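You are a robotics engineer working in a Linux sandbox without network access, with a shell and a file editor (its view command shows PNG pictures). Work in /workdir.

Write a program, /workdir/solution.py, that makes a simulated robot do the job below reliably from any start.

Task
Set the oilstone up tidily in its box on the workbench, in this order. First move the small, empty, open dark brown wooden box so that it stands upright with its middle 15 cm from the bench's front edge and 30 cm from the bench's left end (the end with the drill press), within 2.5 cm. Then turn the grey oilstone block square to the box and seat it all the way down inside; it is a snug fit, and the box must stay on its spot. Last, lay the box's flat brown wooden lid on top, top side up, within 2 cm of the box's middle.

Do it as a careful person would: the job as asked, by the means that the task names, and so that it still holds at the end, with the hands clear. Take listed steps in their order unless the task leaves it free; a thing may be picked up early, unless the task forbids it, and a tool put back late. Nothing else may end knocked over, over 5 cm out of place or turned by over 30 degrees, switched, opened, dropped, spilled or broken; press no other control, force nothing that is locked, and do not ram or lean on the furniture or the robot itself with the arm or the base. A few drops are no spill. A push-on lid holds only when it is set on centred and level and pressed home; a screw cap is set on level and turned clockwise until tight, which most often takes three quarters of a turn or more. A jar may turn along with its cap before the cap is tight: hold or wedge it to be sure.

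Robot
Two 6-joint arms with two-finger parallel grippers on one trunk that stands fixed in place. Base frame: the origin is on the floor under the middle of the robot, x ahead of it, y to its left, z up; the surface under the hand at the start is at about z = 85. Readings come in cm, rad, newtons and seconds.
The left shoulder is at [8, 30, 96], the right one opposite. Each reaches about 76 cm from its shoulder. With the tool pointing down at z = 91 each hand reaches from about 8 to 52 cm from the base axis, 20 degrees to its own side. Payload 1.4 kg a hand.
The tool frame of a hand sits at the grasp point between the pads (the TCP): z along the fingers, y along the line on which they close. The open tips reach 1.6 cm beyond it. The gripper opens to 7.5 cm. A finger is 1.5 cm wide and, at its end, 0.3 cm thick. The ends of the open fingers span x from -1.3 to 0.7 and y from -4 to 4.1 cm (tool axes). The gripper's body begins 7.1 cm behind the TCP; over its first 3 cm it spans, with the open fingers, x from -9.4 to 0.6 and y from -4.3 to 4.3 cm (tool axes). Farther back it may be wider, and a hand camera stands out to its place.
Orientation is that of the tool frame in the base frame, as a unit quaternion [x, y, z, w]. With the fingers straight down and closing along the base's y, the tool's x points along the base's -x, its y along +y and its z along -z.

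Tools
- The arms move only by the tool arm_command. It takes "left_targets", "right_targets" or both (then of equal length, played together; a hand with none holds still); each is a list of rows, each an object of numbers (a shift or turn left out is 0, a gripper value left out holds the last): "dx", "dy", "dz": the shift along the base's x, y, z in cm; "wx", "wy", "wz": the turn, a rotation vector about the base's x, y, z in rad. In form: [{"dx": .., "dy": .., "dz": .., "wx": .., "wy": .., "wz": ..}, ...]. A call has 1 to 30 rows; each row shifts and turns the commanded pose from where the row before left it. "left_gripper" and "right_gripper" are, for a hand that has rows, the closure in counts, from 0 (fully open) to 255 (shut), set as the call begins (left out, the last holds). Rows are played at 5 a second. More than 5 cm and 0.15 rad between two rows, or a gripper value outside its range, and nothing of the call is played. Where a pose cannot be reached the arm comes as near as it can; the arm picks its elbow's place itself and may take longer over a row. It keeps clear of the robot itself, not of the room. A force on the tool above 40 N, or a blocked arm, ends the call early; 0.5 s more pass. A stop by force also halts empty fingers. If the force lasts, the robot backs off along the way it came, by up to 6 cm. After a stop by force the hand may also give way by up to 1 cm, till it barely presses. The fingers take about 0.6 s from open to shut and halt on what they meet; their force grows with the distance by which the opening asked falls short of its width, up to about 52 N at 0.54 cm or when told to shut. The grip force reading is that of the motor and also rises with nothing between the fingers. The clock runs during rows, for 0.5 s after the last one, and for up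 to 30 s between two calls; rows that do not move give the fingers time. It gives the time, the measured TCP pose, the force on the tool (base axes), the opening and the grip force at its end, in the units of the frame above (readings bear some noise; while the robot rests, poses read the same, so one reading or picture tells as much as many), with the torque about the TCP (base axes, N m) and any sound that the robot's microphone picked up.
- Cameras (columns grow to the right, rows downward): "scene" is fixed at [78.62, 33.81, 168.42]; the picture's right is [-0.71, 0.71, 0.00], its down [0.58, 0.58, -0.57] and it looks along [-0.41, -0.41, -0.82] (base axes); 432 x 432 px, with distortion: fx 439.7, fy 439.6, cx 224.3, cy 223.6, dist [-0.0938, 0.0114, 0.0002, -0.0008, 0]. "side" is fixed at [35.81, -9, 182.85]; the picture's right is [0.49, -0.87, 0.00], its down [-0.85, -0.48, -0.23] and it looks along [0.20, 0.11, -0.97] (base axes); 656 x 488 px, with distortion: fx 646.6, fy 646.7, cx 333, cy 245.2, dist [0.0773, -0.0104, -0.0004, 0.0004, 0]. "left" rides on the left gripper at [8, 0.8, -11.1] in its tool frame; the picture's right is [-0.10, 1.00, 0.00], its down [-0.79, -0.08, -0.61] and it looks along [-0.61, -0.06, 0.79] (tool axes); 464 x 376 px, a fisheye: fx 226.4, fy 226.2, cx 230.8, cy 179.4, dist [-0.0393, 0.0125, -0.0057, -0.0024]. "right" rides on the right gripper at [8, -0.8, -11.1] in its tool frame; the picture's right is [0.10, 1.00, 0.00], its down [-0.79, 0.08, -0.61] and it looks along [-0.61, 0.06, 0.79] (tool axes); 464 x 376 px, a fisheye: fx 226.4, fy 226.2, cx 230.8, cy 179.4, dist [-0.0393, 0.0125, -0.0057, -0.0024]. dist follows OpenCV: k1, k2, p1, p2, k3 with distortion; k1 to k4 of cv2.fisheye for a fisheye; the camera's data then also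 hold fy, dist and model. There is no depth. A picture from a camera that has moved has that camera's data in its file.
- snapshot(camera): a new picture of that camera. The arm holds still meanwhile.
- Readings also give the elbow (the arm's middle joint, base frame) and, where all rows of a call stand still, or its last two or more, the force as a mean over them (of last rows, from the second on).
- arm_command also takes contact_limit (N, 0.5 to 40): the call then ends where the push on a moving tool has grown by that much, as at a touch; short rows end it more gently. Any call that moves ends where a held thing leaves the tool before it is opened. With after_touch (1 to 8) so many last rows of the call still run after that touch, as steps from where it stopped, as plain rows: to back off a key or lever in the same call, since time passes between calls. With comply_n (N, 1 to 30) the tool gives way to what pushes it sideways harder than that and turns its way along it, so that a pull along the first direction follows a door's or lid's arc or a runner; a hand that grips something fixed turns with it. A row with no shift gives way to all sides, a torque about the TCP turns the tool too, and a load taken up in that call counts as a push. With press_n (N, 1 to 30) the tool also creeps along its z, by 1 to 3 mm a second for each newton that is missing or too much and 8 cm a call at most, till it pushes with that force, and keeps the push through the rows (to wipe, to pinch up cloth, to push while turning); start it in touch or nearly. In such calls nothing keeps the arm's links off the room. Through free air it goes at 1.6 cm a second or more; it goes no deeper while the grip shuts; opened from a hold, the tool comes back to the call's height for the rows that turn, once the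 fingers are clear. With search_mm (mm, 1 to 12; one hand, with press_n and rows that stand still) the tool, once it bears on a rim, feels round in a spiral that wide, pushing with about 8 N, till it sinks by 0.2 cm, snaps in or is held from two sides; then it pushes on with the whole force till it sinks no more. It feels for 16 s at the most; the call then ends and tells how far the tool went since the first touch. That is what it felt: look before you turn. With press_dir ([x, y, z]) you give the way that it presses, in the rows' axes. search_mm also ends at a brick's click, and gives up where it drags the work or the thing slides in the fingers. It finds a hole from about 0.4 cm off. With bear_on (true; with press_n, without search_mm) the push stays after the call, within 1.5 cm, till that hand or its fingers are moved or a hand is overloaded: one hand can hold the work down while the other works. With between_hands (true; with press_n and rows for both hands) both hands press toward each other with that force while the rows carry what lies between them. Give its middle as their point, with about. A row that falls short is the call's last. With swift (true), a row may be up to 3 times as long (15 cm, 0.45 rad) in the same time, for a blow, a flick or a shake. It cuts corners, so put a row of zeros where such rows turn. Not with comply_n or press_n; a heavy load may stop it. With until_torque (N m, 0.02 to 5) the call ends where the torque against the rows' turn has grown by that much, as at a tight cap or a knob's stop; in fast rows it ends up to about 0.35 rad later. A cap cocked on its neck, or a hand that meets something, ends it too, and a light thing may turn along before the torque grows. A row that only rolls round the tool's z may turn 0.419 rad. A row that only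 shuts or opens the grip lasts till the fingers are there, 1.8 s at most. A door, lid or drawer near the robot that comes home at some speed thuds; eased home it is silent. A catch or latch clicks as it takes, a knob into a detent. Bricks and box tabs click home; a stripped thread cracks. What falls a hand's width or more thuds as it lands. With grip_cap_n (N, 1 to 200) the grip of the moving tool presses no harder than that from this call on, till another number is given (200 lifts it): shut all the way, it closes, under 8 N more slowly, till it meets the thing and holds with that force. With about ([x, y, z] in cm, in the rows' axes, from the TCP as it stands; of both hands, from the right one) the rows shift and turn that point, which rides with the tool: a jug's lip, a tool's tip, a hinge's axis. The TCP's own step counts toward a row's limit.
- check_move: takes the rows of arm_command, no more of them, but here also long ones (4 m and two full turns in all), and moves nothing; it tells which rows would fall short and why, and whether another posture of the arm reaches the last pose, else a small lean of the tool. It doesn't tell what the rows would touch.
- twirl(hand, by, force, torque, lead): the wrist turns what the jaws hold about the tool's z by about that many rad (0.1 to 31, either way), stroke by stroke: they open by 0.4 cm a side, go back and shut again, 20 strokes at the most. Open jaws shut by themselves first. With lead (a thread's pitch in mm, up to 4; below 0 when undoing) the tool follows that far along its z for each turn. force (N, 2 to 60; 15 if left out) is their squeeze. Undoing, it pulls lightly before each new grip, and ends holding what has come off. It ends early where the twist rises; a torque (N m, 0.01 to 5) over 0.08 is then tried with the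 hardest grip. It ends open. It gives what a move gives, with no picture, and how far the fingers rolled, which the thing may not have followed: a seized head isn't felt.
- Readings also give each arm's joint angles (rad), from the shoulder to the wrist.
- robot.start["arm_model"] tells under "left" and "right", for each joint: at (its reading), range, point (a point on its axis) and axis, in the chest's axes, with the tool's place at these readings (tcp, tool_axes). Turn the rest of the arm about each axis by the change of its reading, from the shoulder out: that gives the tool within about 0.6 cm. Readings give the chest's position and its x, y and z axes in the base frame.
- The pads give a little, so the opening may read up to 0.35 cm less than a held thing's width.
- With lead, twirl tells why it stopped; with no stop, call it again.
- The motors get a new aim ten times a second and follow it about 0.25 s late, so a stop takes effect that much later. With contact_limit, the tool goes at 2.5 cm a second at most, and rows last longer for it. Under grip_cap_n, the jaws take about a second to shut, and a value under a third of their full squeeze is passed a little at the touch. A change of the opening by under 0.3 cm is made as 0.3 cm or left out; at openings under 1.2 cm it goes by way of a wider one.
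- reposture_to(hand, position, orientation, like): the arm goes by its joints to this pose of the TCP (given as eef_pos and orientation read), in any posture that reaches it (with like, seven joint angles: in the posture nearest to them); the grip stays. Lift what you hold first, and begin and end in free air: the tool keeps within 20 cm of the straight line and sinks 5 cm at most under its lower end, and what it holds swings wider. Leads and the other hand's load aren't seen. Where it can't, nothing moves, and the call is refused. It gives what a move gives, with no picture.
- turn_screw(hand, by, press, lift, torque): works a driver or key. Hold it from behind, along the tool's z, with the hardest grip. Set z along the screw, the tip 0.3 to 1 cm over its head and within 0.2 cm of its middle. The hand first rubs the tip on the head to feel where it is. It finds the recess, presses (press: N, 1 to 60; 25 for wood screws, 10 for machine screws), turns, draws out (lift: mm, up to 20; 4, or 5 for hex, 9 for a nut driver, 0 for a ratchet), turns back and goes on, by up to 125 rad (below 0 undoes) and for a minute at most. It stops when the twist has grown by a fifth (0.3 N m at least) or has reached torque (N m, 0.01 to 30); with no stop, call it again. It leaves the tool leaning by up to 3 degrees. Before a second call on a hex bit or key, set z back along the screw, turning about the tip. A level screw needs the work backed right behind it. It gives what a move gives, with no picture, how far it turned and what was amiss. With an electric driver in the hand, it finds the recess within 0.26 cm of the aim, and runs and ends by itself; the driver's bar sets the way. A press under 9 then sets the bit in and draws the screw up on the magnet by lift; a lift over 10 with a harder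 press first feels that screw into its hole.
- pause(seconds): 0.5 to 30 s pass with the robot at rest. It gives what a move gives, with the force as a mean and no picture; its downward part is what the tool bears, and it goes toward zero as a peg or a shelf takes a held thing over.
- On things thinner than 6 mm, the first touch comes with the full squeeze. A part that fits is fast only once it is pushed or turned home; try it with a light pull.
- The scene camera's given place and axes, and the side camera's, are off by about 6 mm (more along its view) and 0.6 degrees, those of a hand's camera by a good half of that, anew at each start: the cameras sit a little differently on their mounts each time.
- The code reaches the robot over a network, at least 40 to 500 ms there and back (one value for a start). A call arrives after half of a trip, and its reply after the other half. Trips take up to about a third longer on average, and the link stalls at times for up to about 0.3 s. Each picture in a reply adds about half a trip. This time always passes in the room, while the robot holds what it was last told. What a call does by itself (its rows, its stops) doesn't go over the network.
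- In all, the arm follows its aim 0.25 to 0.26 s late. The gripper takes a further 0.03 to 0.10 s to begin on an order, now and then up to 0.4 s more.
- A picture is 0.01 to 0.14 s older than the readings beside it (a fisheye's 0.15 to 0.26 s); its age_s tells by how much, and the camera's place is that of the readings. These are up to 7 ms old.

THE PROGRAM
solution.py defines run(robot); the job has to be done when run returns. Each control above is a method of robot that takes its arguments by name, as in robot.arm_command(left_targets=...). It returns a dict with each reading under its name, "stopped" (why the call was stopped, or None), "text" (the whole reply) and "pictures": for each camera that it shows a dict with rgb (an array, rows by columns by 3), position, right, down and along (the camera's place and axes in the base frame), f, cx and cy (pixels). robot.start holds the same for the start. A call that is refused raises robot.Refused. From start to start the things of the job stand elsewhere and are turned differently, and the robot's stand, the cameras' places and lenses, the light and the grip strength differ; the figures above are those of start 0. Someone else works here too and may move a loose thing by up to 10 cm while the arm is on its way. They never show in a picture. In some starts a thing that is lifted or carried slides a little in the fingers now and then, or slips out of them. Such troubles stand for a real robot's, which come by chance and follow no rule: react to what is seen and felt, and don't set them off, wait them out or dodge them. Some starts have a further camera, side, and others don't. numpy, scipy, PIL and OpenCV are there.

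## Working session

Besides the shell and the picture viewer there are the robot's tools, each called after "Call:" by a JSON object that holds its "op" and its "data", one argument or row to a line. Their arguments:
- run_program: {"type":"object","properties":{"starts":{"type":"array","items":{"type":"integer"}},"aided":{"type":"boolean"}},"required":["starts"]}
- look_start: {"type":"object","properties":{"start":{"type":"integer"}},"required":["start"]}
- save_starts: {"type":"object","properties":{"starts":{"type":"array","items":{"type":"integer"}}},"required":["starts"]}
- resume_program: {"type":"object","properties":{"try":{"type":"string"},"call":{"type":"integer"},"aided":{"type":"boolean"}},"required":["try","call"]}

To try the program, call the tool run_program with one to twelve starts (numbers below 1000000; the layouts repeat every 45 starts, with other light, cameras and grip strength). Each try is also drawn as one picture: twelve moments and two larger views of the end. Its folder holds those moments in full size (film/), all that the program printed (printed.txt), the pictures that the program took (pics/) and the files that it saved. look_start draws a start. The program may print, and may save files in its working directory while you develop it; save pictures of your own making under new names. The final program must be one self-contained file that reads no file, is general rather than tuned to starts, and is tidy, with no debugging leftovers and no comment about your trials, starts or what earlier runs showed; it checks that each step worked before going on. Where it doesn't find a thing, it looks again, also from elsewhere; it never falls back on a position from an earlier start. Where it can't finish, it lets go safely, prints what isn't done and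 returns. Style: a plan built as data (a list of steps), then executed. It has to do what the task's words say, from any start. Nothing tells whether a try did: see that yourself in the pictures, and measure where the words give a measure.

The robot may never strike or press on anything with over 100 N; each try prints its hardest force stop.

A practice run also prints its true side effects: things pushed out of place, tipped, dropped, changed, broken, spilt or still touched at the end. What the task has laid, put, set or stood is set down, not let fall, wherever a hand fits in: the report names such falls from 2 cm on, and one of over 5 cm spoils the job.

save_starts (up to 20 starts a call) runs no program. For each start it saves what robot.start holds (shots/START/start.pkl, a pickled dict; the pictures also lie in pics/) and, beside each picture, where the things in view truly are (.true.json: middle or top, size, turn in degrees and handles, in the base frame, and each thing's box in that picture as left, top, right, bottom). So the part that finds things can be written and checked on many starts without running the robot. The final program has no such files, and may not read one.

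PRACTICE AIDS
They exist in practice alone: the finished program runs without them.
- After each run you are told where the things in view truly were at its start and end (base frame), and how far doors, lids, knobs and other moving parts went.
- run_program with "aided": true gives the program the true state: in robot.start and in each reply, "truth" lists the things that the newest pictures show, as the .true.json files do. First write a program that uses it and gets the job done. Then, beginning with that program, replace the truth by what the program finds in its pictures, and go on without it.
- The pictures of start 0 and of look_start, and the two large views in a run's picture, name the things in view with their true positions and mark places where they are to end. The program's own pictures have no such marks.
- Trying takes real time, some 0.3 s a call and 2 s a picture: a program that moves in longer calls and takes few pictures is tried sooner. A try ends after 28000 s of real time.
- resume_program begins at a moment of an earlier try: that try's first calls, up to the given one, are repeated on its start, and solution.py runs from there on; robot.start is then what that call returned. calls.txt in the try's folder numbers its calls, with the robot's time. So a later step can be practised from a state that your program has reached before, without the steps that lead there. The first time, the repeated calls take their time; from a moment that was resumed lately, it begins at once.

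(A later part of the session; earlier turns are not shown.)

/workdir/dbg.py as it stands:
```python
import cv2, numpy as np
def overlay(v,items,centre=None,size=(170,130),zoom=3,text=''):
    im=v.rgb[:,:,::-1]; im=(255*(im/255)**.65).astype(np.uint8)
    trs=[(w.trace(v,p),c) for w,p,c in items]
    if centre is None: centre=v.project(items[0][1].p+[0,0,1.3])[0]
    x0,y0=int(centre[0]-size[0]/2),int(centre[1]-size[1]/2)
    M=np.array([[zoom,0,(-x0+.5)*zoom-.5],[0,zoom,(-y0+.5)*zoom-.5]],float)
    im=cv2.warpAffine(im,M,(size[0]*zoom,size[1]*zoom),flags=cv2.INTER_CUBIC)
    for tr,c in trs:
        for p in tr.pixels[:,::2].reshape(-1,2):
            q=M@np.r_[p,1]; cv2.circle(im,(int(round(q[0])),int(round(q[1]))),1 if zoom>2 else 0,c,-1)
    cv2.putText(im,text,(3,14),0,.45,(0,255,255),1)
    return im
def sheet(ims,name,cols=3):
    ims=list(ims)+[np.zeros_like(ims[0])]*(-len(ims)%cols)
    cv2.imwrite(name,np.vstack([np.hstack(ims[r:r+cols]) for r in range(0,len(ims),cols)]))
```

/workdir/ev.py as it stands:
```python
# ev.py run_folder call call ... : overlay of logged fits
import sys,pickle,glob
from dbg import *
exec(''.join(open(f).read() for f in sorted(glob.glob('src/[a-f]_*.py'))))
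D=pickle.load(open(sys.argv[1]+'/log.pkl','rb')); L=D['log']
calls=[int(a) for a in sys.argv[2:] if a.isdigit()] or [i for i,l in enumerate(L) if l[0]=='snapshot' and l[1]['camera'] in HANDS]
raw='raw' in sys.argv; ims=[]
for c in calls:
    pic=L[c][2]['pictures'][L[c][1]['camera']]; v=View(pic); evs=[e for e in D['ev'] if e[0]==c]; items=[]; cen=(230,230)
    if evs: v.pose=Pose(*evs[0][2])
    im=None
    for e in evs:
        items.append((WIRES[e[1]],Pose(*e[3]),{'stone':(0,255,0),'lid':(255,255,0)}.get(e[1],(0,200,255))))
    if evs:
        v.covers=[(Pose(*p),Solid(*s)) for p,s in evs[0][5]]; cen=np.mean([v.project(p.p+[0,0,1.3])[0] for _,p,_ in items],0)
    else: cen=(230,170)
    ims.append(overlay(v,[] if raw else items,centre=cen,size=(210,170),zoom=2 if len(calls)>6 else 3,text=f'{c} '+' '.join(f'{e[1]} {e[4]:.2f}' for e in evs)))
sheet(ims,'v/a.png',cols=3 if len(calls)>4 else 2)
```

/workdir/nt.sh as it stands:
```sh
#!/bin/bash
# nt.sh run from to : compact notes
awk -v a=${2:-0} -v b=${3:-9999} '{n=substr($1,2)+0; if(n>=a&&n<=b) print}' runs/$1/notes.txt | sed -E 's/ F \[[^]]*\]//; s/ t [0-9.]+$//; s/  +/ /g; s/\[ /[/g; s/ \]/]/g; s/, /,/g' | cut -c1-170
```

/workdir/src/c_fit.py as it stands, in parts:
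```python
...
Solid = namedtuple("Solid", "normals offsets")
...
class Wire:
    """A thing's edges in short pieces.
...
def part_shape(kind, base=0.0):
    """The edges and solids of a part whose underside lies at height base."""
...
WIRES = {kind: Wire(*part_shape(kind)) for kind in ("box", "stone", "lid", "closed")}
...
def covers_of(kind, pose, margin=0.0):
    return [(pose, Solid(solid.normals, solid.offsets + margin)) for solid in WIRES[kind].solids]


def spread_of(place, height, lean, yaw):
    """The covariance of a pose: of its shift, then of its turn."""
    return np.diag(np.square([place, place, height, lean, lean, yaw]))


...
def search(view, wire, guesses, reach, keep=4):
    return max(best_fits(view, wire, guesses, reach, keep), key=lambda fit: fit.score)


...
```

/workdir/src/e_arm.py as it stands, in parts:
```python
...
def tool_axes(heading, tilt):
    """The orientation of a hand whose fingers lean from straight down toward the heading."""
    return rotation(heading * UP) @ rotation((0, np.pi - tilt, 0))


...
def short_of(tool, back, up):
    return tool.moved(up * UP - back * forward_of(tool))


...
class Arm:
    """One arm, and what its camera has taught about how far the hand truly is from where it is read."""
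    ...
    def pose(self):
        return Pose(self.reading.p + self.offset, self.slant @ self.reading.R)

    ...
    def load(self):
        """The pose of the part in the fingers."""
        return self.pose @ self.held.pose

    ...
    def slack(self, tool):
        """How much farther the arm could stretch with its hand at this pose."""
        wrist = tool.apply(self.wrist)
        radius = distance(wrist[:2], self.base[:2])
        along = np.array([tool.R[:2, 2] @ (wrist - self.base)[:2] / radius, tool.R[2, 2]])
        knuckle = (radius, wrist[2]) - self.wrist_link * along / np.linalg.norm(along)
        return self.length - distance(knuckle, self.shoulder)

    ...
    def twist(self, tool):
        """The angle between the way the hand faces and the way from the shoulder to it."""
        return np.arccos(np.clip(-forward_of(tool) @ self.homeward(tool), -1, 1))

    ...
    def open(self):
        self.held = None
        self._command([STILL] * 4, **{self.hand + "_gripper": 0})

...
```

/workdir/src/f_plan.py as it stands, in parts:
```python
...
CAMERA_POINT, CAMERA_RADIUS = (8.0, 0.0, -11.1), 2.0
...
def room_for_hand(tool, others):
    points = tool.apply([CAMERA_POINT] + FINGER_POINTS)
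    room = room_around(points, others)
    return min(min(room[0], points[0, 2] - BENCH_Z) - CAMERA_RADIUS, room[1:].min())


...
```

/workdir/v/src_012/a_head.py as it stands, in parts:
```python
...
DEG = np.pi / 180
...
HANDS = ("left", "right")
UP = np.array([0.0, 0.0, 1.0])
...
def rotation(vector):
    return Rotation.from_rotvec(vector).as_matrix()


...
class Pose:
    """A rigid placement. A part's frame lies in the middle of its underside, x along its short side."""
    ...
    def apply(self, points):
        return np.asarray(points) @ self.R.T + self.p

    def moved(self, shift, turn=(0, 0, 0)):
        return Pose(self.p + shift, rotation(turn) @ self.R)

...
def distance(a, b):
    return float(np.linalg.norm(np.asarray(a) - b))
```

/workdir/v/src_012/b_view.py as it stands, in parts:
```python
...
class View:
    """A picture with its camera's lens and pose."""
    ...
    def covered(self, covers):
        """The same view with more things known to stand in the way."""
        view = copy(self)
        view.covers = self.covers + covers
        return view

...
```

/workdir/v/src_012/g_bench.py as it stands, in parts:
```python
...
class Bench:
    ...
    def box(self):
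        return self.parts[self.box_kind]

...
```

```bash
cd /workdir && OMP_NUM_THREADS=1 python3 ev.py runs/023_start13 86 91 106 110 && ./nt.sh 023_start13 50 84 | cut -c1-200
```

```text
[50] cmd l [3.54 -5.3 -0.15] [-0.6 -0.4 11.5] -> [58.06,20.59,90.35] op 5.16 
[51] cmd l [3.13 -5.05 0.96] [-0.5 0. 11.5] -> [61.48,15.54,91.22] op 5.16 
[52] snap left box:[60.1,8.4,86.3],-20,t0 stone:[61.7,15.9,89.2],159,t3 lid:[62.4,-16.2,85.5],177,t0
[52] LOAD stone sc 0.45 d [0. 0. 0.] rot [0. 0. 0.] at [62.33 16.75 88.35] y159.8 l0.7
[52] SIGHT left box sc 0.67 d [0.22 -0.02 0.24] rot [0.1 -0.1 1.] off [0.21 1.27 -0.34] slant [-0.5 1.1 0.]
[53] cmd l [-0. 0. 1.] [0. 0. -0.] -> [61.42,15.64,91.66] op 5.16 
[54] cmd l [0.1 -0.03 0.6] [-0.1 -0.5 -0.1] -> [61.52,15.58,92.37] op 5.16 
[54] miss [-0. 0.03 -0.11] [-0.1 -0.1 -0.1]
[55] cmd l [-1.99 -6.27 0.38] [9.7 5.1 1.] -> [59.51,9.36,92.91] op 5.16 
[55] miss [0.02 -0.05 -0.16] [0.4 0.4 0.4]
[56] snap left box:[60.1,8.4,86.3],-20,t0 stone:[59.6,10.0,90.9],161,t13 lid:[62.4,-16.2,85.5],177,t0
[56] LOAD stone sc 0.47 d [0. 0. 0.] rot [0. 0. 0.] at [59.89 11.02 89.78] y160.2 l10.7
[56] SIGHT left box sc 0.69 d [-0.14 0.04 -0.04] rot [-0.3 -1. 0.2] off [0.49 1.19 -0.29] slant [-0.2 2. 0.]
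[57] cmd l [0.21 -1.02 -0.95] [0.1 -0.5 0.5] -> [60.32,8.11,92.54] op 5.16 
[58] cmd l [-0.58 0.26 -0.55] [0.5 1.1 0.2] -> [59.86,8.23,91.77] op 5.16 
[58] miss [-0.12 0.14 0.22] [-0.2 0.1 -0.3]
[59] snap left box:[60.1,8.4,86.3],-20,t0 stone:[60.0,8.9,89.6],162,t13 lid:[62.4,-16.2,85.5],177,t0
[59] LOAD stone sc 0.66 d [0.12 -0.01 0.08] rot [0.3 2.5 -0.3] at [60.44 9.87 88.6] y161.3 l12.8
[59] SIGHT left box sc 0.72 d [-0.02 -0.01 0.19] rot [-0.2 -0.4 0.2] off [0.55 1.18 -0.47] slant [0. 2.4 0.]
[59] FAULT drop stone [0.5 -0.63 3.42] y0.3 l13.2
[60] cmd l [0 0 0] [0. 0. 0.] 0 -> [60.01,8.18,91.88] op 7.46 
[60] SETBACK the stone has left the fingers
[61] cmd l [0.08 0.08 -0.71] [0.1 0.6 -0.1] -> [60.27,8.13,92.44] op 7.46 
[62] cmd l [0. 0. 0.] [0. 0. 0.] 0 -> [60.26,8.1,92.47] op 7.46 
[63] cmd l [-0.47 0.17 3.] [-0. -0. -0.] -> [60.29,8.1,96.45] op 7.46 
[64] cmd l [-0.5 0.17 -0.98] [0.6 1.4 0.] -> [60.11,8.18,96.27] op 7.46 
[64] miss [-0.32 0.09 -0.8] [0.6 1.4 -0.2]
[65] cmd l [-2.36 0.81 3.5] [0. -0. -0.] -> [57.98,9.02,100.12] op 7.46 
[66] cmd l [0.16 -0.3 -4.65] [-6. 5.7 -2.2] -> [58.08,8.87,95.85] op 7.46 
[66] miss [0.06 -0.15 -0.38] [-0.2 0.4 0.2]
[67] snap left box:[60.1,8.4,86.3],-21,t0 stone:[60.2,8.2,88.9],164,t32 lid:[62.4,-16.2,85.5],177,t0
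[67] SEATED stone False whole 0.54 part 0.24 [-0.04 -0.23 1.29] y-0.7 l1.9 tint [-0.79 -0.4 -0.13]
[67] SIGHT left walls sc 0.77 d [-0.16 0.31 -0.36] rot [2.8 6.1 0.3] off [-0.41 1.38 -0.42] slant [-2.8 -3.6 -0.]
[68] cmd l [-1.86 -0.25 -0.46] [2.7 5.6 30.1] -> [56.47,8.54,94.8] op 7.46 
[68] miss [0.67 -0.3 0.62] [0.6 -0.6 -0.1]
[69] snap left box:[60.1,8.4,86.3],-21,t0 stone:[60.2,8.2,88.9],164,t32 lid:[62.4,-16.2,85.5],177,t0
[69] SEATED stone False whole 0.57 part 0.31 [0.08 -0.1 0.53] y-1.5 l1.7 tint [-0.72 -0.46 -0.16]
[69] SIGHT left walls sc 0.70 d [-0.25 -0.15 0.08] rot [0.2 0.3 -0.5] off [-0.21 1.56 -0.52] slant [-2.9 -3.9 -0.]
[70] cmd l [0.42 1.58 0.72] [-3.6 2.3 -60.] -> [56.87,9.97,96.42] op 7.46 
[70] miss [0.75 -0.12 -0.9] [0.9 0.3 -0.2]
[71] snap left box:[60.1,8.4,86.3],-21,t0 stone:[60.2,8.2,88.9],164,t32 lid:[62.4,-16.2,85.5],177,t0
[71] SIGHT left walls sc 0.60 d [0.35 -0.02 -0.15] rot [0.4 1.3 -1.1] off [-0.81 1.65 -0.49] slant [-3.3 -5.2 -0.1]
[71] NEAR stone [60.27 9.65 88.] y161.4 l26.2 mid [60.46 9.11 89.16] ok False cpu 8.1
[71] PICK stone left cost 12.7 tilt 38 twist 0 slack 1.8 -> twist 5 slack 19.6 [52.03 15.05 85.] y157.5 l0.0
[72] cmd l [-2.53 -0.36 2.84] [21.2 -10.2 27.] -> [54.28,9.73,100.27] op 7.46 
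[73] cmd l [-0.09 0.17 0.31] [-0.3 -0.4 -0.3] -> [54.31,9.86,100.37] op 7.46 
[73] SETBACK the left hand does not get where it should
[74] cmd l [3.15 -0.79 -4.88] [-19.1 6.6 2.8] -> [57.55,8.76,95.27] op 7.46 
[74] miss [1.95 -0.52 0.22] [0.4 0.2 0.1]
[75] snap left box:[60.1,8.4,86.3],-21,t0 stone:[60.2,8.2,88.9],164,t32 lid:[62.4,-16.2,85.5],177,t0
[75] SEATED stone False whole 0.50 part 0.31 [-0.09 -0.22 1.5] y-0.4 l1.8 tint [-0.79 -0.41 -0.14]
[75] SIGHT left walls sc 0.78 d [-0.15 0.14 -0.12] rot [-0.8 0. -0.7] off [-0.66 1.38 -0.36] slant [-2.5 -5.2 -0.1]
[76] cmd l [-1.85 0.15 0.09] [2.3 -1.1 29.8] -> [56.18,8.97,96.2] op 7.46 
[76] miss [1.21 -0.73 -0.84] [0.4 1.3 -0.1]
[77] snap left box:[60.1,8.4,86.3],-21,t0 stone:[60.2,8.2,88.9],164,t32 lid:[62.4,-16.2,85.5],177,t0
[77] SEATED stone False whole 0.55 part 0.32 [0.11 -0.17 0.41] y-1.8 l2.3 tint [-0.61 -0.48 -0.17]
[77] SIGHT left walls sc 0.72 d [-0.01 -0.17 0.21] rot [0.7 -0.4 -0.7] off [-0.57 1.66 -0.55] slant [-3.2 -4.8 -0.1]
[78] cmd l [0.36 1.32 -0.66] [-3.5 3.6 -60.] -> [56.81,10.32,95.78] op 7.46 
[78] miss [1.18 -0.57 -0.23] [0.7 -0.1 -0.3]
[79] snap left box:[60.1,8.4,86.3],-21,t0 stone:[60.2,8.2,88.9],164,t32 lid:[62.4,-16.2,85.5],177,t0
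[79] SIGHT left walls sc 0.60 d [0.07 0.1 -0.02] rot [-0.2 0.2 -1.4] off [-0.68 1.53 -0.53] slant [-3. -5. -0.1]
[79] NEAR stone [60.26 9.65 87.99] y160.8 l26.7 mid [60.46 9.1 89.15] ok False cpu 7.9
[79] PICK stone left cost 15.6 tilt 38 twist 1 slack 1.7 -> twist 5 slack 19.6 [52.03 15.05 85.] y157.5 l0.0
[80] cmd l [-2.37 -0.65 3.51] [21. -11.2 26.2] -> [54.61,9.63,99.93] op 7.46 
[80] miss [2.44 -1.04 -0.61] [-0.3 0.3 0.2]
[81] snap left box:[60.1,8.4,86.3],-21,t0 stone:[60.2,8.2,88.9],164,t32 lid:[62.4,-16.2,85.5],177,t0
[81] SIGHT left stone sc 0.68 d [0.14 -0.31 0.45] rot [0.1 0.1 -0.6] off [-0.8 1.87 -0.97] slant [-3.2 -4.9 0.]
[82] cmd l [1.46 -0.83 -4.21] [-0.1 0.5 -0.3] -> [56.08,8.96,96.19] op 7.46 
[83] cmd l [0.05 -0.04 0.34] [-0.2 -0.4 0.1] -> [56.24,8.75,95.6] op 7.46 
[83] SETBACK the left hand does not get where it should
[84] cmd l [1.03 0.19 0.37] [-19.4 4.8 3.3] -> [57.6,8.9,97.7] op 7.46 
```

View /workdir/v/a.png

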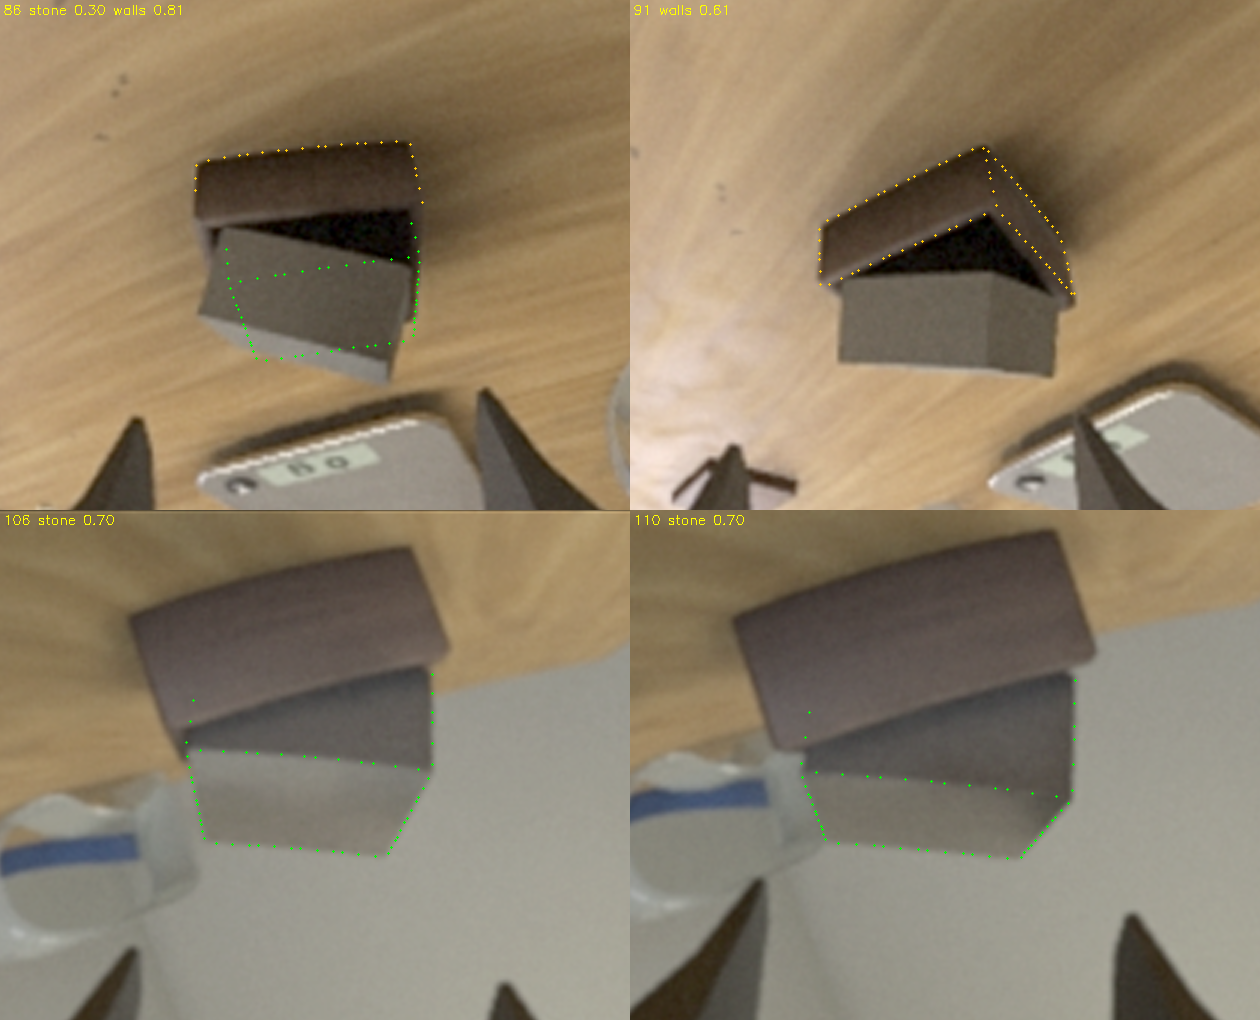

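```bash
cd /workdir && cat t26.py; grep -E '^\[(109|111|112|113|114|115|116)\]' runs/023_start13/notes.txt | cut -c1-200; cat > t31.py <<'EOF'
import pickle,glob
exec(''.join(open(f).read() for f in sorted(glob.glob('src/[a-h]_*.py'))))
np.set_printoptions(precision=2,suppress=True)
L=pickle.load(open('runs/023_start13/log.pkl','rb'))['log']
for c in (109,111,112,113,114):
    r=L[c][2]; t=Pose(r['right_eef_pos'],Rotation.from_quat(r['right_orientation']).as_matrix())
    t=Pose(t.p+[-.25,.31,-.22],rotation(np.array([-3.4,-.6,.3])*DEG)@t.R)
    print(c,t.apply([8,-.8,-11.1]),r['right_ft_torque'],r['right_contact_force'])
EOF
OMP_NUM_THREADS=1 python3 t31.py
```

```text
# gather the inputs of every locate() call by replaying runs with their own solution.py
import sys,glob,pickle,importlib.util,os,numpy as np,io,contextlib
for pat in sys.argv[1:]:
  for d in sorted(glob.glob(pat)):
    if os.path.exists(d+'/loc.pkl'): continue
    spec=importlib.util.spec_from_file_location('s',d+'/solution.py'); S=importlib.util.module_from_spec(spec); spec.loader.exec_module(S)
    log=pickle.load(open(d+'/log.pkl','rb'))['log']; out=[]
    def after(r,arm,view,kind,believed):
        f=S.LAST['fit']
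        out.append(dict(i=len(S.LOG)-1,kind=kind,hand=arm.hand,vp=(view.pose.p,view.pose.R),cov=[((p.p,p.R),tuple(s)) for p,s in view.covers],bel=(believed.p,believed.R),doubt=arm.doubt,tcp=arm.pose.p,fit=(f.pose.p,f.pose.R),score=f.score,held=arm.held and arm.held.kind))
    S.hook(S.Arm,'locate',after)
    class R:
        class Refused(Exception): pass
    try:
        with contextlib.redirect_stdout(io.StringIO()): S._run(S.Proxy(R(),log,len(log)-1))
    except Exception as e: print(d,'stopped',repr(e)[:80])
    pickle.dump(out,open(d+'/loc.pkl','wb')); print(d,len(out),flush=True)
[109]   cmd r [-0.03  0.23  0.57] [ 0.2 -0.1  0.2]  -> [60.59, 6.25, 92.93] F [-1.3, -0.6, -2.9] op 7.5  t 209.8
[109]    miss [0.12 0.04 0.06] [ 0.1 -0.1  0.3]
[111]   cmd r [ 0.28  1.13 -1.94] [ 0.4  0.1 -0.5]  -> [61.03, 7.33, 91.94] F [-12.4, -4.5, 1.0] op 7.5  t 212.1
[112]   cmd r [-0.19 -0.05 -0.93] [-0.3  1.  -0.1]  -> [61.3, 7.32, 92.03] F [1.4, -1.8, 2.9] op 7.5  t 213.7
[113]   cmd r [-0.46 -0.04 -1.02] [-1.1  1.2  0.7]  -> [61.13, 7.37, 91.97] F [1.2, -0.5, 4.3] op 7.5  t 215.3
[114]   cmd r [-0.29 -0.09 -0.96] [-1.   1.2  0.1]  -> [60.95, 7.5, 91.75] F [0.9, -0.5, 5.1] op 7.5  t 217.0
[114]    miss [-0.11 -0.22 -0.74] [ 0.   1.6 -0.3]
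[115]   cmd r [0. 0. 0.] [0. 0. 0.] 255 -> [60.96, 7.5, 91.73] F [3.6, 0.1, 5.2] op 0.0  t 218.8
[115] SETBACK the fingers have missed the stone
[116]   cmd r [0.49 0.05 2.09] [ 1.2 -2.8  0. ]  -> [61.0, 7.38, 91.92] F [5.3, 1.2, 1.4] op 0.0  t 221.0
109 [56.71 -6.02 88.67] [0.02, -0.06, 0.02] [-1.3, -0.6, -2.9]
111 [57.17 -4.88 87.48] [-0.02, 0.02, 0.05] [-12.4, -4.5, 1.0]
112 [57.28 -4.78 87.38] [-0.6, 0.14, 0.01] [1.4, -1.8, 2.9]
113 [57.24 -4.78 87.35] [-0.67, 0.19, 0.06] [1.2, -0.5, 4.3]
114 [57.16 -4.74 87.33] [-0.74, 0.22, 0.18] [0.9, -0.5, 5.1]
```

```bash
cd /workdir && cat > t32.py <<'EOF'
import pickle,glob
exec(''.join(open(f).read() for f in sorted(glob.glob('src/[a-h]_*.py'))))
np.set_printoptions(precision=2,suppress=True)
D=pickle.load(open('runs/023_start13/log.pkl','rb')); L=D['log']
class R: start=L[0][2]
arms=[Arm(R,h) for h in HANDS]
nr=[n for n in D['near'] if n[0]==91][0]; box=Pose(*nr[3])
e=[e for e in D['ev'] if e[0]==110][0]
stone=Pose(*e[3]); print(stone.p,stone.yaw/DEG,stone.R[:,2],box.p,box.yaw/DEG)
for arm,off,sl in ((arms[0],[-.8,1.6,-.6],[-3.2,-5,0]),(arms[1],[-.3,.3,-.2],[-3,-.6,0])):
  for q in range(4):
    for tilt in np.arange(-20,76,10)*DEG:
        h=1.35+1.6*np.cos(tilt)+.7*np.sin(tilt)
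        g=short_of(Pose(h*UP,tool_axes(q*np.pi/2,tilt)),.9*np.sin(tilt),0); t=stone@g
        if arm.twist(t)>80*DEG: continue
        rd=lambda t: Pose(t.p-off,rotation(np.array(sl)*DEG).T@t.R)
        print(arm.hand,q,f'rel {tilt/DEG:.0f} abs {180-t.lean/DEG:.0f} twist {arm.twist(t)/DEG:.0f} slack {arm.slack(t):.1f} read {arm.slack(rd(t)):.1f} hover {arm.slack(rd(short_of(t,4,8))):.1f} room {room_for_hand(t,[("box",box)]):.1f} cam {t.apply(CAMERA_POINT)[2]-85:.1f}')
EOF
OMP_NUM_THREADS=1 python3 t32.py
```

```text
[60.2   9.68 88.2 ] 161.85791964030147 [ 0.15 -0.42  0.89] [60.75  9.11 85.  ] 160.96741236451385
left 2 rel -20 abs 42 twist 0 slack -24.4 read -27.1 hover -24.5 room 0.5 cam 18.2
left 2 rel -10 abs 34 twist 0 slack -21.7 read -24.7 hover -22.6 room 0.5 cam 18.3
left 2 rel 0 abs 27 twist 0 slack -18.6 read -21.9 hover -20.2 room 0.6 cam 17.9
left 2 rel 10 abs 22 twist 0 slack -15.2 read -18.7 hover -17.3 room 0.7 cam 17.2
left 2 rel 20 abs 21 twist 0 slack -11.3 read -15.0 hover -14.0 room 0.8 cam 16.0
left 2 rel 30 abs 24 twist 0 slack -7.1 read -11.0 hover -10.3 room 0.8 cam 14.5
left 2 rel 40 abs 31 twist 0 slack -2.7 read -6.7 hover -6.2 room 0.7 cam 12.7
left 2 rel 50 abs 38 twist 0 slack 1.8 read -2.2 hover -1.9 room 0.7 cam 10.6
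left 2 rel 60 abs 47 twist 0 slack 6.2 read 2.3 hover 2.6 room 0.6 cam 8.4
left 2 rel 70 abs 56 twist 0 slack 10.4 read 6.6 hover 7.1 room 0.6 cam 6.0
right 2 rel -20 abs 42 twist 56 slack -22.0 read -22.0 hover -20.7 room 0.5 cam 18.2
right 2 rel -10 abs 34 twist 56 slack -19.0 read -19.0 hover -18.1 room 0.5 cam 18.3
right 2 rel 0 abs 27 twist 56 slack -16.1 read -15.9 hover -15.5 room 0.6 cam 17.9
right 2 rel 10 abs 22 twist 56 slack -13.2 read -13.0 hover -13.0 room 0.7 cam 17.2
right 2 rel 20 abs 21 twist 57 slack -10.5 read -10.2 hover -10.5 room 0.8 cam 16.0
right 2 rel 30 abs 24 twist 57 slack -7.9 read -7.5 hover -8.2 room 0.8 cam 14.5
right 2 rel 40 abs 31 twist 57 slack -5.5 read -5.1 hover -6.0 room 0.7 cam 12.7
right 2 rel 50 abs 38 twist 57 slack -3.2 read -2.9 hover -4.0 room 0.7 cam 10.6
right 2 rel 60 abs 47 twist 57 slack -1.3 read -0.9 hover -2.2 room 0.6 cam 8.4
right 2 rel 70 abs 56 twist 57 slack 0.3 read 0.7 hover -0.6 room 0.6 cam 6.0
right 3 rel -20 abs 16 twist 40 slack -22.8 read -22.5 hover -22.2 room 0.5 cam 16.1
right 3 rel -10 abs 20 twist 40 slack -19.8 read -19.5 hover -19.5 room 0.6 cam 14.7
right 3 rel 0 abs 27 twist 40 slack -16.6 read -16.3 hover -16.5 room 0.6 cam 12.9
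right 3 rel 10 abs 35 twist 40 slack -13.2 read -12.9 hover -13.3 room 0.6 cam 10.9
right 3 rel 20 abs 44 twist 40 slack -9.6 read -9.3 hover -9.8 room 0.7 cam 8.7
right 3 rel 30 abs 53 twist 40 slack -5.8 read -5.5 hover -6.0 room 0.7 cam 6.4
right 3 rel 40 abs 63 twist 40 slack -2.0 read -1.7 hover -1.8 room 0.8 cam 4.0
right 3 rel 50 abs 72 twist 40 slack 1.5 read 1.8 hover 2.3 room -0.4 cam 1.6
right 3 rel 60 abs 82 twist 40 slack 4.2 read 4.3 hover 5.7 room -2.7 cam -0.7
right 3 rel 70 abs 92 twist 40 slack 5.7 read 5.4 hover 7.7 room -4.8 cam -2.8
```

```bash
cd /workdir && cat > t33.py <<'EOF'
# slant and lost slack at each sighting
import pickle,glob,re,sys
exec(''.join(open(f).read() for f in sorted(glob.glob('src/[a-h]_*.py'))))
np.set_printoptions(precision=1,suppress=True,linewidth=200)
Arm._find_mount=lambda s,v:None
num=lambda s:np.array([float(x) for x in s.split()])
for d in sorted(sum([glob.glob(p) for p in sys.argv[1:]],[])):
    L=pickle.load(open(d+'/log.pkl','rb'))['log']
    class R: start=L[0][2]
    arms={h:Arm(R,h) for h in HANDS}; out=[]; last=None; k=-9
    for line in open(d+'/notes.txt'):
        m=re.match(r'\[(\d+)\] SIGHT (\w+) (\w+) .* off \[(.*)\] slant \[(.*)\]',line)
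        if not m: continue
        i,h,kind,off,sl=int(m[1]),m[2],m[3],num(m[4]),num(m[5])
        r=next(L[j][2] for j in range(i,-1,-1) if h+'_eef_pos' in L[j][2])
        rd=Pose(r[h+'_eef_pos'],Rotation.from_quat(r[h+'_orientation']).as_matrix()); tr=Pose(rd.p+off,rotation(sl*DEG)@rd.R)
        a=arms[h]; s=f'{h[0]}:{kind[:2]} t{180-tr.lean/DEG:.0f} s{a.slack(tr):.0f} {a.slack(rd)-a.slack(tr):+.1f}'
        if (h,kind)==last: out[-1]=s
        else: out.append(s)
        last=(h,kind)
    print(d[5:],' | '.join(out))
EOF
OMP_NUM_THREADS=1 python3 t33.py 'runs/011*' 'runs/012*' 'runs/023*' | cut -c1-330
```

```text
011_start11 r:bo t50 s6 -1.4 | l:st t45 s17 -2.0 | l:bo t38 s5 -1.4 | r:li t45 s12 -1.8 | r:fi t44 s2 -0.3
011_start15 r:bo t50 s11 -0.7 | l:st t50 s14 +0.2 | l:bo t42 s2 +0.6 | r:li t50 s21 -0.7 | r:fi t52 s5 -1.2
011_start17 r:bo t45 s7 -0.9 | l:st t50 s26 +0.1 | l:bo t42 s6 -0.9 | l:li t45 s8 -0.3 | l:fi t44 s2 +1.2
011_start24 r:bo t46 s7 +0.1 | l:st t40 s3 -0.0 | r:st t55 s6 +0.1 | r:bo t49 s4 +0.3 | r:li t46 s4 +0.3 | r:fi t51 s6 -2.2
011_start4 r:bo t51 s6 -1.6 | l:st t55 s10 +1.2 | l:wa t36 s3 +0.1 | l:st t55 s18 +1.2 | l:bo t59 s7 +1.4 | l:wa t35 s3 +0.2 | l:st t55 s17 +1.2 | l:bo t49 s3 +1.4 | r:li t50 s6 -1.1 | r:fi t52 s4 -2.1
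011_start9 r:bo t41 s9 -0.2 | l:st t51 s18 -0.1 | l:bo t43 s5 +0.6 | r:li t45 s14 -0.6 | r:fi t51 s7 -2.8
012_start0 r:bo t40 s6 -0.7 | l:st t45 s15 +1.5 | l:bo t38 s5 +1.4 | r:li t40 s14 -1.0 | r:fi t43 s5 -1.9
012_start1 r:bo t48 s2 +0.6 | l:bo t50 s5 +0.2 | l:st t45 s20 -0.0 | l:bo t37 s5 +0.6 | r:li t25 s5 +0.0 | l:li t35 s4 -0.2 | l:fi t36 s4 +0.1
012_start2 r:bo t41 s4 -1.0 | l:st t45 s14 -0.3 | r:st t50 s7 -0.8 | r:bo t43 s5 -0.0 | r:li t40 s24 -1.0 | r:fi t44 s7 -2.0
012_start3 l:bo t50 s2 -0.8 | l:st t45 s14 -0.7 | l:wa t36 s3 -0.9 | l:st t45 s15 -0.9 | l:bo t35 s3 -0.4 | r:li t35 s7 -0.2 | l:li t35 s6 -0.8 | l:fi t36 s5 -0.7
012_start5 r:bo t50 s10 -0.1 | l:st t40 s6 +0.0 | l:bo t33 s5 +0.5 | r:li t49 s21 +0.1 | r:fi t52 s3 -0.6
012_start6 r:bo t40 s6 +0.3 | l:st t44 s16 -1.9 | l:bo t38 s5 -2.8 | r:li t40 s18 -0.6 | r:fi t43 s5 -1.3
012_start7 r:bo t40 s8 +0.3 | l:st t40 s9 -1.0 | l:bo t30 s2 -0.7 | r:li t40 s17 -0.4 | r:fi t40 s4 +0.9
012_start8 r:bo t50 s7 +1.3 | l:st t55 s19 -0.0 | l:bo t50 s5 -1.1 | r:li t50 s16 +0.8 | r:fi t49 s4 +2.1
023_start10 l:bo t40 s5 +0.5 | l:st t34 s5 +1.4 | l:bo t29 s4 +0.8 | l:li t50 s3 +0.5 | l:fi t51 s15 +0.3
023_start12 r:bo t45 s11 -0.7 | l:st t40 s16 -0.4 | l:bo t33 s5 -0.4 | r:li t45 s24 -0.2 | r:fi t49 s5 -2.2
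023_start13 l:bo t50 s3 +0.1 | l:st t45 s11 +1.1 | l:bo t35 s2 +0.8 | l:wa t35 s4 -3.6 | l:st t38 s4 -4.2 | l:wa t35 s4 -3.6 | r:st t72 s1 +0.6 | l:wa t35 s4 -3.8 | r:st t72 s1 +0.4 | l:wa t35 s5 -4.0 | r:st t72 s1 +0.6 | l:wa t35 s4 -3.7 | r:st t72 s1 +0.3 | l:wa t35 s4 -3.7 | l:st t47 s6 -5.8
023_start14 r:bo t40 s11 -0.2 | l:st t45 s20 +0.7 | l:bo t45 s8 +0.3 | l:wa t35 s2 +0.3 | l:st t25 s5 +0.7 | l:bo t36 s4 +0.5 | l:st t45 s22 +0.9 | l:bo t39 s6 +0.8 | l:li t35 s6 +0.5 | l:fi t36 s5 +0.8
023_start16 r:bo t50 s10 +0.8 | l:st t51 s13 -0.9 | l:bo t42 s3 -0.3 | r:li t45 s13 +0.6 | r:fi t46 s5 -0.1 | r:wa t38 s2 -0.4 | l:fi t51 s8 -0.5 | r:li t45 s12 +0.7 | r:fi t49 s4 -2.0
023_start18 r:bo t45 s6 -1.1 | l:st t45 s11 -0.4 | l:bo t37 s3 +0.0 | l:fi t30 s5 +0.0 | r:fi t44 s4 +0.0 | l:fi t50 s3 -2.5 | r:fi t41 s7 +0.0 | l:fi t40 s4 +1.4 | r:fi t41 s7 -0.4 | l:fi t30 s6 +1.2 | r:fi t41 s6 -0.4 | r:li t40 s10 -1.6 | r:fi t40 s5 -0.9 | r:wa t35 s3 -0.9 | r:cl t40 s6 -3.3
```

```bash
cd /workdir && cat t30.py | head -40; grep -h "SEATED" runs/01[1-9]*/notes.txt runs/02*/notes.txt | awk '{print $3,$4}' | sort | uniq -c
```

```text
import sys,glob,pickle,numpy as np
import solution as S
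from solution import Pose,DEG
be,bs=S.part_shape('box'); fe,fs=S.filled_box_shape()
V={'old':S.Wire(fe,fs),'inner':S.Wire(fe+[e for e in be if e[4]=='inner'],fs)}
res={}
for pat in sys.argv[1:]:
  for d in sorted(glob.glob(pat)):
    log=pickle.load(open(d+'/log.pkl','rb'))['log']; T={}
    for i,(n,k,r) in enumerate(log):
        for t in r.get('truth') or []:
            if 'centre' in t: T[t['name']]=t
        if n=='snapshot' and k['camera'] in('scene','side') and T['oilstone']['centre'][2]>86.6 and T['oilstone box lid']['centre'][2]<87:
            b=T['oilstone box']; o=S.Overhead(S.View(r['pictures'][k['camera']]))
            for name,w in V.items():
                S.WIRES['filled']=w; c=o.candidates(['filled'],S.spread_of(2,.15,.5*DEG,10*DEG))
                good=[f for _,f in c if S.distance(f.pose.xy,b['centre'][:2])<3]; bad=[f.score for _,f in c if S.distance(f.pose.xy,b['centre'][:2])>=3]
                f=max(good,key=lambda f:f.score,default=None)
                res.setdefault((k['camera'],name),[]).append([f.score if f else 0,abs(S.wrap(f.pose.yaw-b['yaw']*DEG,np.pi/2))/DEG if f else 0,max(bad,default=0)])
for k,r in res.items(): r=np.array(r); print(k,len(r),'mean',r.mean(0),'min',r.min(0),'max',r.max(0))
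      5 lid False
     28 lid True
     35 stone False
     29 stone True
```

```bash
cd /workdir && cat dbg.py
```

```text
import cv2, numpy as np
def overlay(v,items,centre=None,size=(170,130),zoom=3,text=''):
    im=v.rgb[:,:,::-1]; im=(255*(im/255)**.65).astype(np.uint8)
    trs=[(w.trace(v,p),c) for w,p,c in items]
    if centre is None: centre=v.project(items[0][1].p+[0,0,1.3])[0]
    x0,y0=int(centre[0]-size[0]/2),int(centre[1]-size[1]/2)
    M=np.array([[zoom,0,(-x0+.5)*zoom-.5],[0,zoom,(-y0+.5)*zoom-.5]],float)
    im=cv2.warpAffine(im,M,(size[0]*zoom,size[1]*zoom),flags=cv2.INTER_CUBIC)
    for tr,c in trs:
        for p in tr.pixels[:,::2].reshape(-1,2):
            q=M@np.r_[p,1]; cv2.circle(im,(int(round(q[0])),int(round(q[1]))),1 if zoom>2 else 0,c,-1)
    cv2.putText(im,text,(3,14),0,.45,(0,255,255),1)
    return im
def sheet(ims,name,cols=3):
    ims=list(ims)+[np.zeros_like(ims[0])]*(-len(ims)%cols)
    cv2.imwrite(name,np.vstack([np.hstack(ims[r:r+cols]) for r in range(0,len(ims),cols)]))
```

```bash
cd /workdir && cat > t34.py <<'EOF'
# lid on box: relative offset by a second fit of the walls, against the truth
import pickle,glob,re,sys
from dbg import *
exec(''.join(open(f).read() for f in sorted(glob.glob('src/[a-h]_*.py'))))
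np.set_printoptions(precision=2,suppress=True,linewidth=200)
e_,s_=part_shape('box'); FOOT=Wire(e_[4:12],s_)
ims=[]
for d in sorted(sum([glob.glob(p) for p in sys.argv[1:]],[])):
    D=pickle.load(open(d+'/log.pkl','rb')); L=D['log']
    for line in open(d+'/notes.txt'):
        m=re.match(r'\[(\d+)\] SEATED lid (\w+) whole (\S+)',line)
        if not m: continue
        i=int(m[1]); T={t['name']:t for t in L[i][2].get('truth') or [] if 'centre' in t}
        if 'oilstone box lid' not in T or 'oilstone box' not in T: continue
        tb,tl=T['oilstone box'],T['oilstone box lid']; true=np.subtract(tl['centre'],tb['centre'])
        e=[e for e in D['ev'] if e[0]==i and e[1]=='lid'][0]
        v=View(L[i][2]['pictures'][L[i][1]['camera']]); v.pose=Pose(*e[2]); cov=[(Pose(*p),Solid(*s)) for p,s in e[5]]; v.covers=cov[:3]; box=cov[3][0]; lid=Pose(*e[3])
        out=f'{d[5:]} {i} {m[2]} {m[3]} true {true[:2]} z{tl["centre"][2]} t{tl.get("tilt")} old {(lid.apply([0,0,.55])-box.p)[:2]}'
        vv=v.covered(covers_of('lid',lid,0.05)); ray=(box.p-v.pose.p)/distance(box.p,v.pose.p); items=[(WIRES['lid'],lid,(255,255,0))]
        for w in (FOOT,):
            g=[(box.moved(far*ray,turn*DEG*UP),spread_of(.6,.3,1.5*DEG,3*DEG)) for far in (-1.5,-.75,0,.75,1.5) for turn in (-6,0,6)]
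            f=search(vv,w,g,1.25); rel=lid.apply([0,0,.55])-f.pose.p
            out+=f' | {f.score:.2f} {rel} err {np.linalg.norm(rel[:2]-true[:2]):.2f}'; items.append((w,f.pose,(0,200,255)))
        print(out,flush=True); ims.append(overlay(v,items,size=(150,130),zoom=2,text=f'{d[5:]} {i}'))
sheet(ims[-20:],'v/a.png',cols=5)
EOF
OMP_NUM_THREADS=1 python3 t34.py 'runs/011*' 'runs/012*' 'runs/023*' | cut -c1-200
```

```text
011_start11 104 True 0.61 true [-0.1  0.3] z88.5 t5 old [0.01 0.08] | 0.82 [-0.38 -0.21  3.88] err 0.58
011_start15 103 True 0.68 true [0.3 0.3] z88.5 t5 old [-0.07 -0.04] | 0.80 [-0.43 -0.4   3.73] err 1.01
011_start17 101 True 0.61 true [ 0.  -0.2] z88.2 t0 old [ 0.07 -0.2 ] | 0.79 [ 0.26 -0.28  3.36] err 0.27
011_start24 129 True 0.69 true [0.3 0.4] z88.5 t5 old [-0.04 -0.02] | 0.75 [-0.31 -0.14  3.45] err 0.81
011_start4 189 True 0.65 true [0.2 0.6] z88.7 t6 old [-0.14  0.08] | 0.79 [-0.9  -0.24  3.96] err 1.38
011_start9 104 True 0.65 true [0.2 0.4] z88.5 t5 old [-0.33  0.06] | 0.82 [-0.83 -0.31  4.12] err 1.26
012_start0 109 True 0.76 true [0.1 0. ] z88.2 t0 old [-0.04 -0.13] | 0.76 [ 0.1  -0.02  3.12] err 0.02
012_start1 165 True 0.69 true [0.2 0.2] z88.5 t4 old [-0.07  0.26] | 0.70 [0.12 0.29 3.4 ] err 0.12
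012_start2 113 True 0.70 true [0.1 0. ] z88.2 t0 old [-0.18 -0.17] | 0.68 [ 0.   -0.07  3.18] err 0.12
012_start3 153 True 0.60 true [0.2 0.1] z88.5 t5 old [-0.12  0.31] | 0.80 [-0.3   0.33  3.86] err 0.55
012_start5 106 True 0.59 true [-0.1  0.6] z88.7 t6 old [0.06 0.21] | 0.77 [-0.75 -0.07  3.66] err 0.93
012_start6 97 True 0.66 true [0.2 0.1] z88.5 t4 old [0.18 0.01] | 0.70 [-0.06 -0.29  3.6 ] err 0.46
012_start7 100 True 0.69 true [ 0.1 -0.1] z88.2 t0 old [-0.01 -0.12] | 0.78 [ 0.14 -0.01  3.3 ] err 0.10
012_start8 107 True 0.79 true [0.1 0.1] z88.2 t0 old [0.15 0.14] | 0.82 [0.27 0.17 3.15] err 0.18
023_start10 102 True 0.60 true [-0.5  0.6] z88.6 t6 old [-0.2   0.33] | 0.75 [-0.56  0.82  3.75] err 0.22
023_start12 96 True 0.56 true [ 0.2 -0.3] z88.5 t5 old [-0.2  -0.25] | 0.74 [-0.71 -0.72  3.91] err 1.01
023_start14 176 True 0.52 true [-1.2  0.4] z88.6 t7 old [-0.39  0.05] | 0.62 [-1.4   0.29  3.68] err 0.23
023_start16 103 False 0.63 true [ -4.3 -26.4] z85.5 t0 old [0.2  0.25] | 0.81 [1.95 1.45 1.25] err 28.55
023_start16 106 False 0.52 true [ -4.3 -26.4] z85.5 t0 old [-0.9  -0.62] | 0.71 [0.16 0.84 2.26] err 27.60
023_start16 108 False 0.59 true [ -4.3 -26.4] z85.5 t0 old [0.36 0.24] | 0.67 [1.67 0.58 1.77] err 27.64
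023_start16 167 True 0.73 true [0. 0.] z88.2 t0 old [-0.65 -0.58] | 0.79 [-0.51 -0.59  3.39] err 0.79
023_start18 245 False 0.50 true [  3.4 -45.5] z85.5 t0 old [-0.64 -0.66] | 0.76 [-1.34 -1.15  4.63] err 44.61
023_start18 250 False 0.60 true [  3.4 -45.5] z85.5 t0 old [ 0.23 -0.  ] | 0.80 [2.15 1.5  2.59] err 47.01
```

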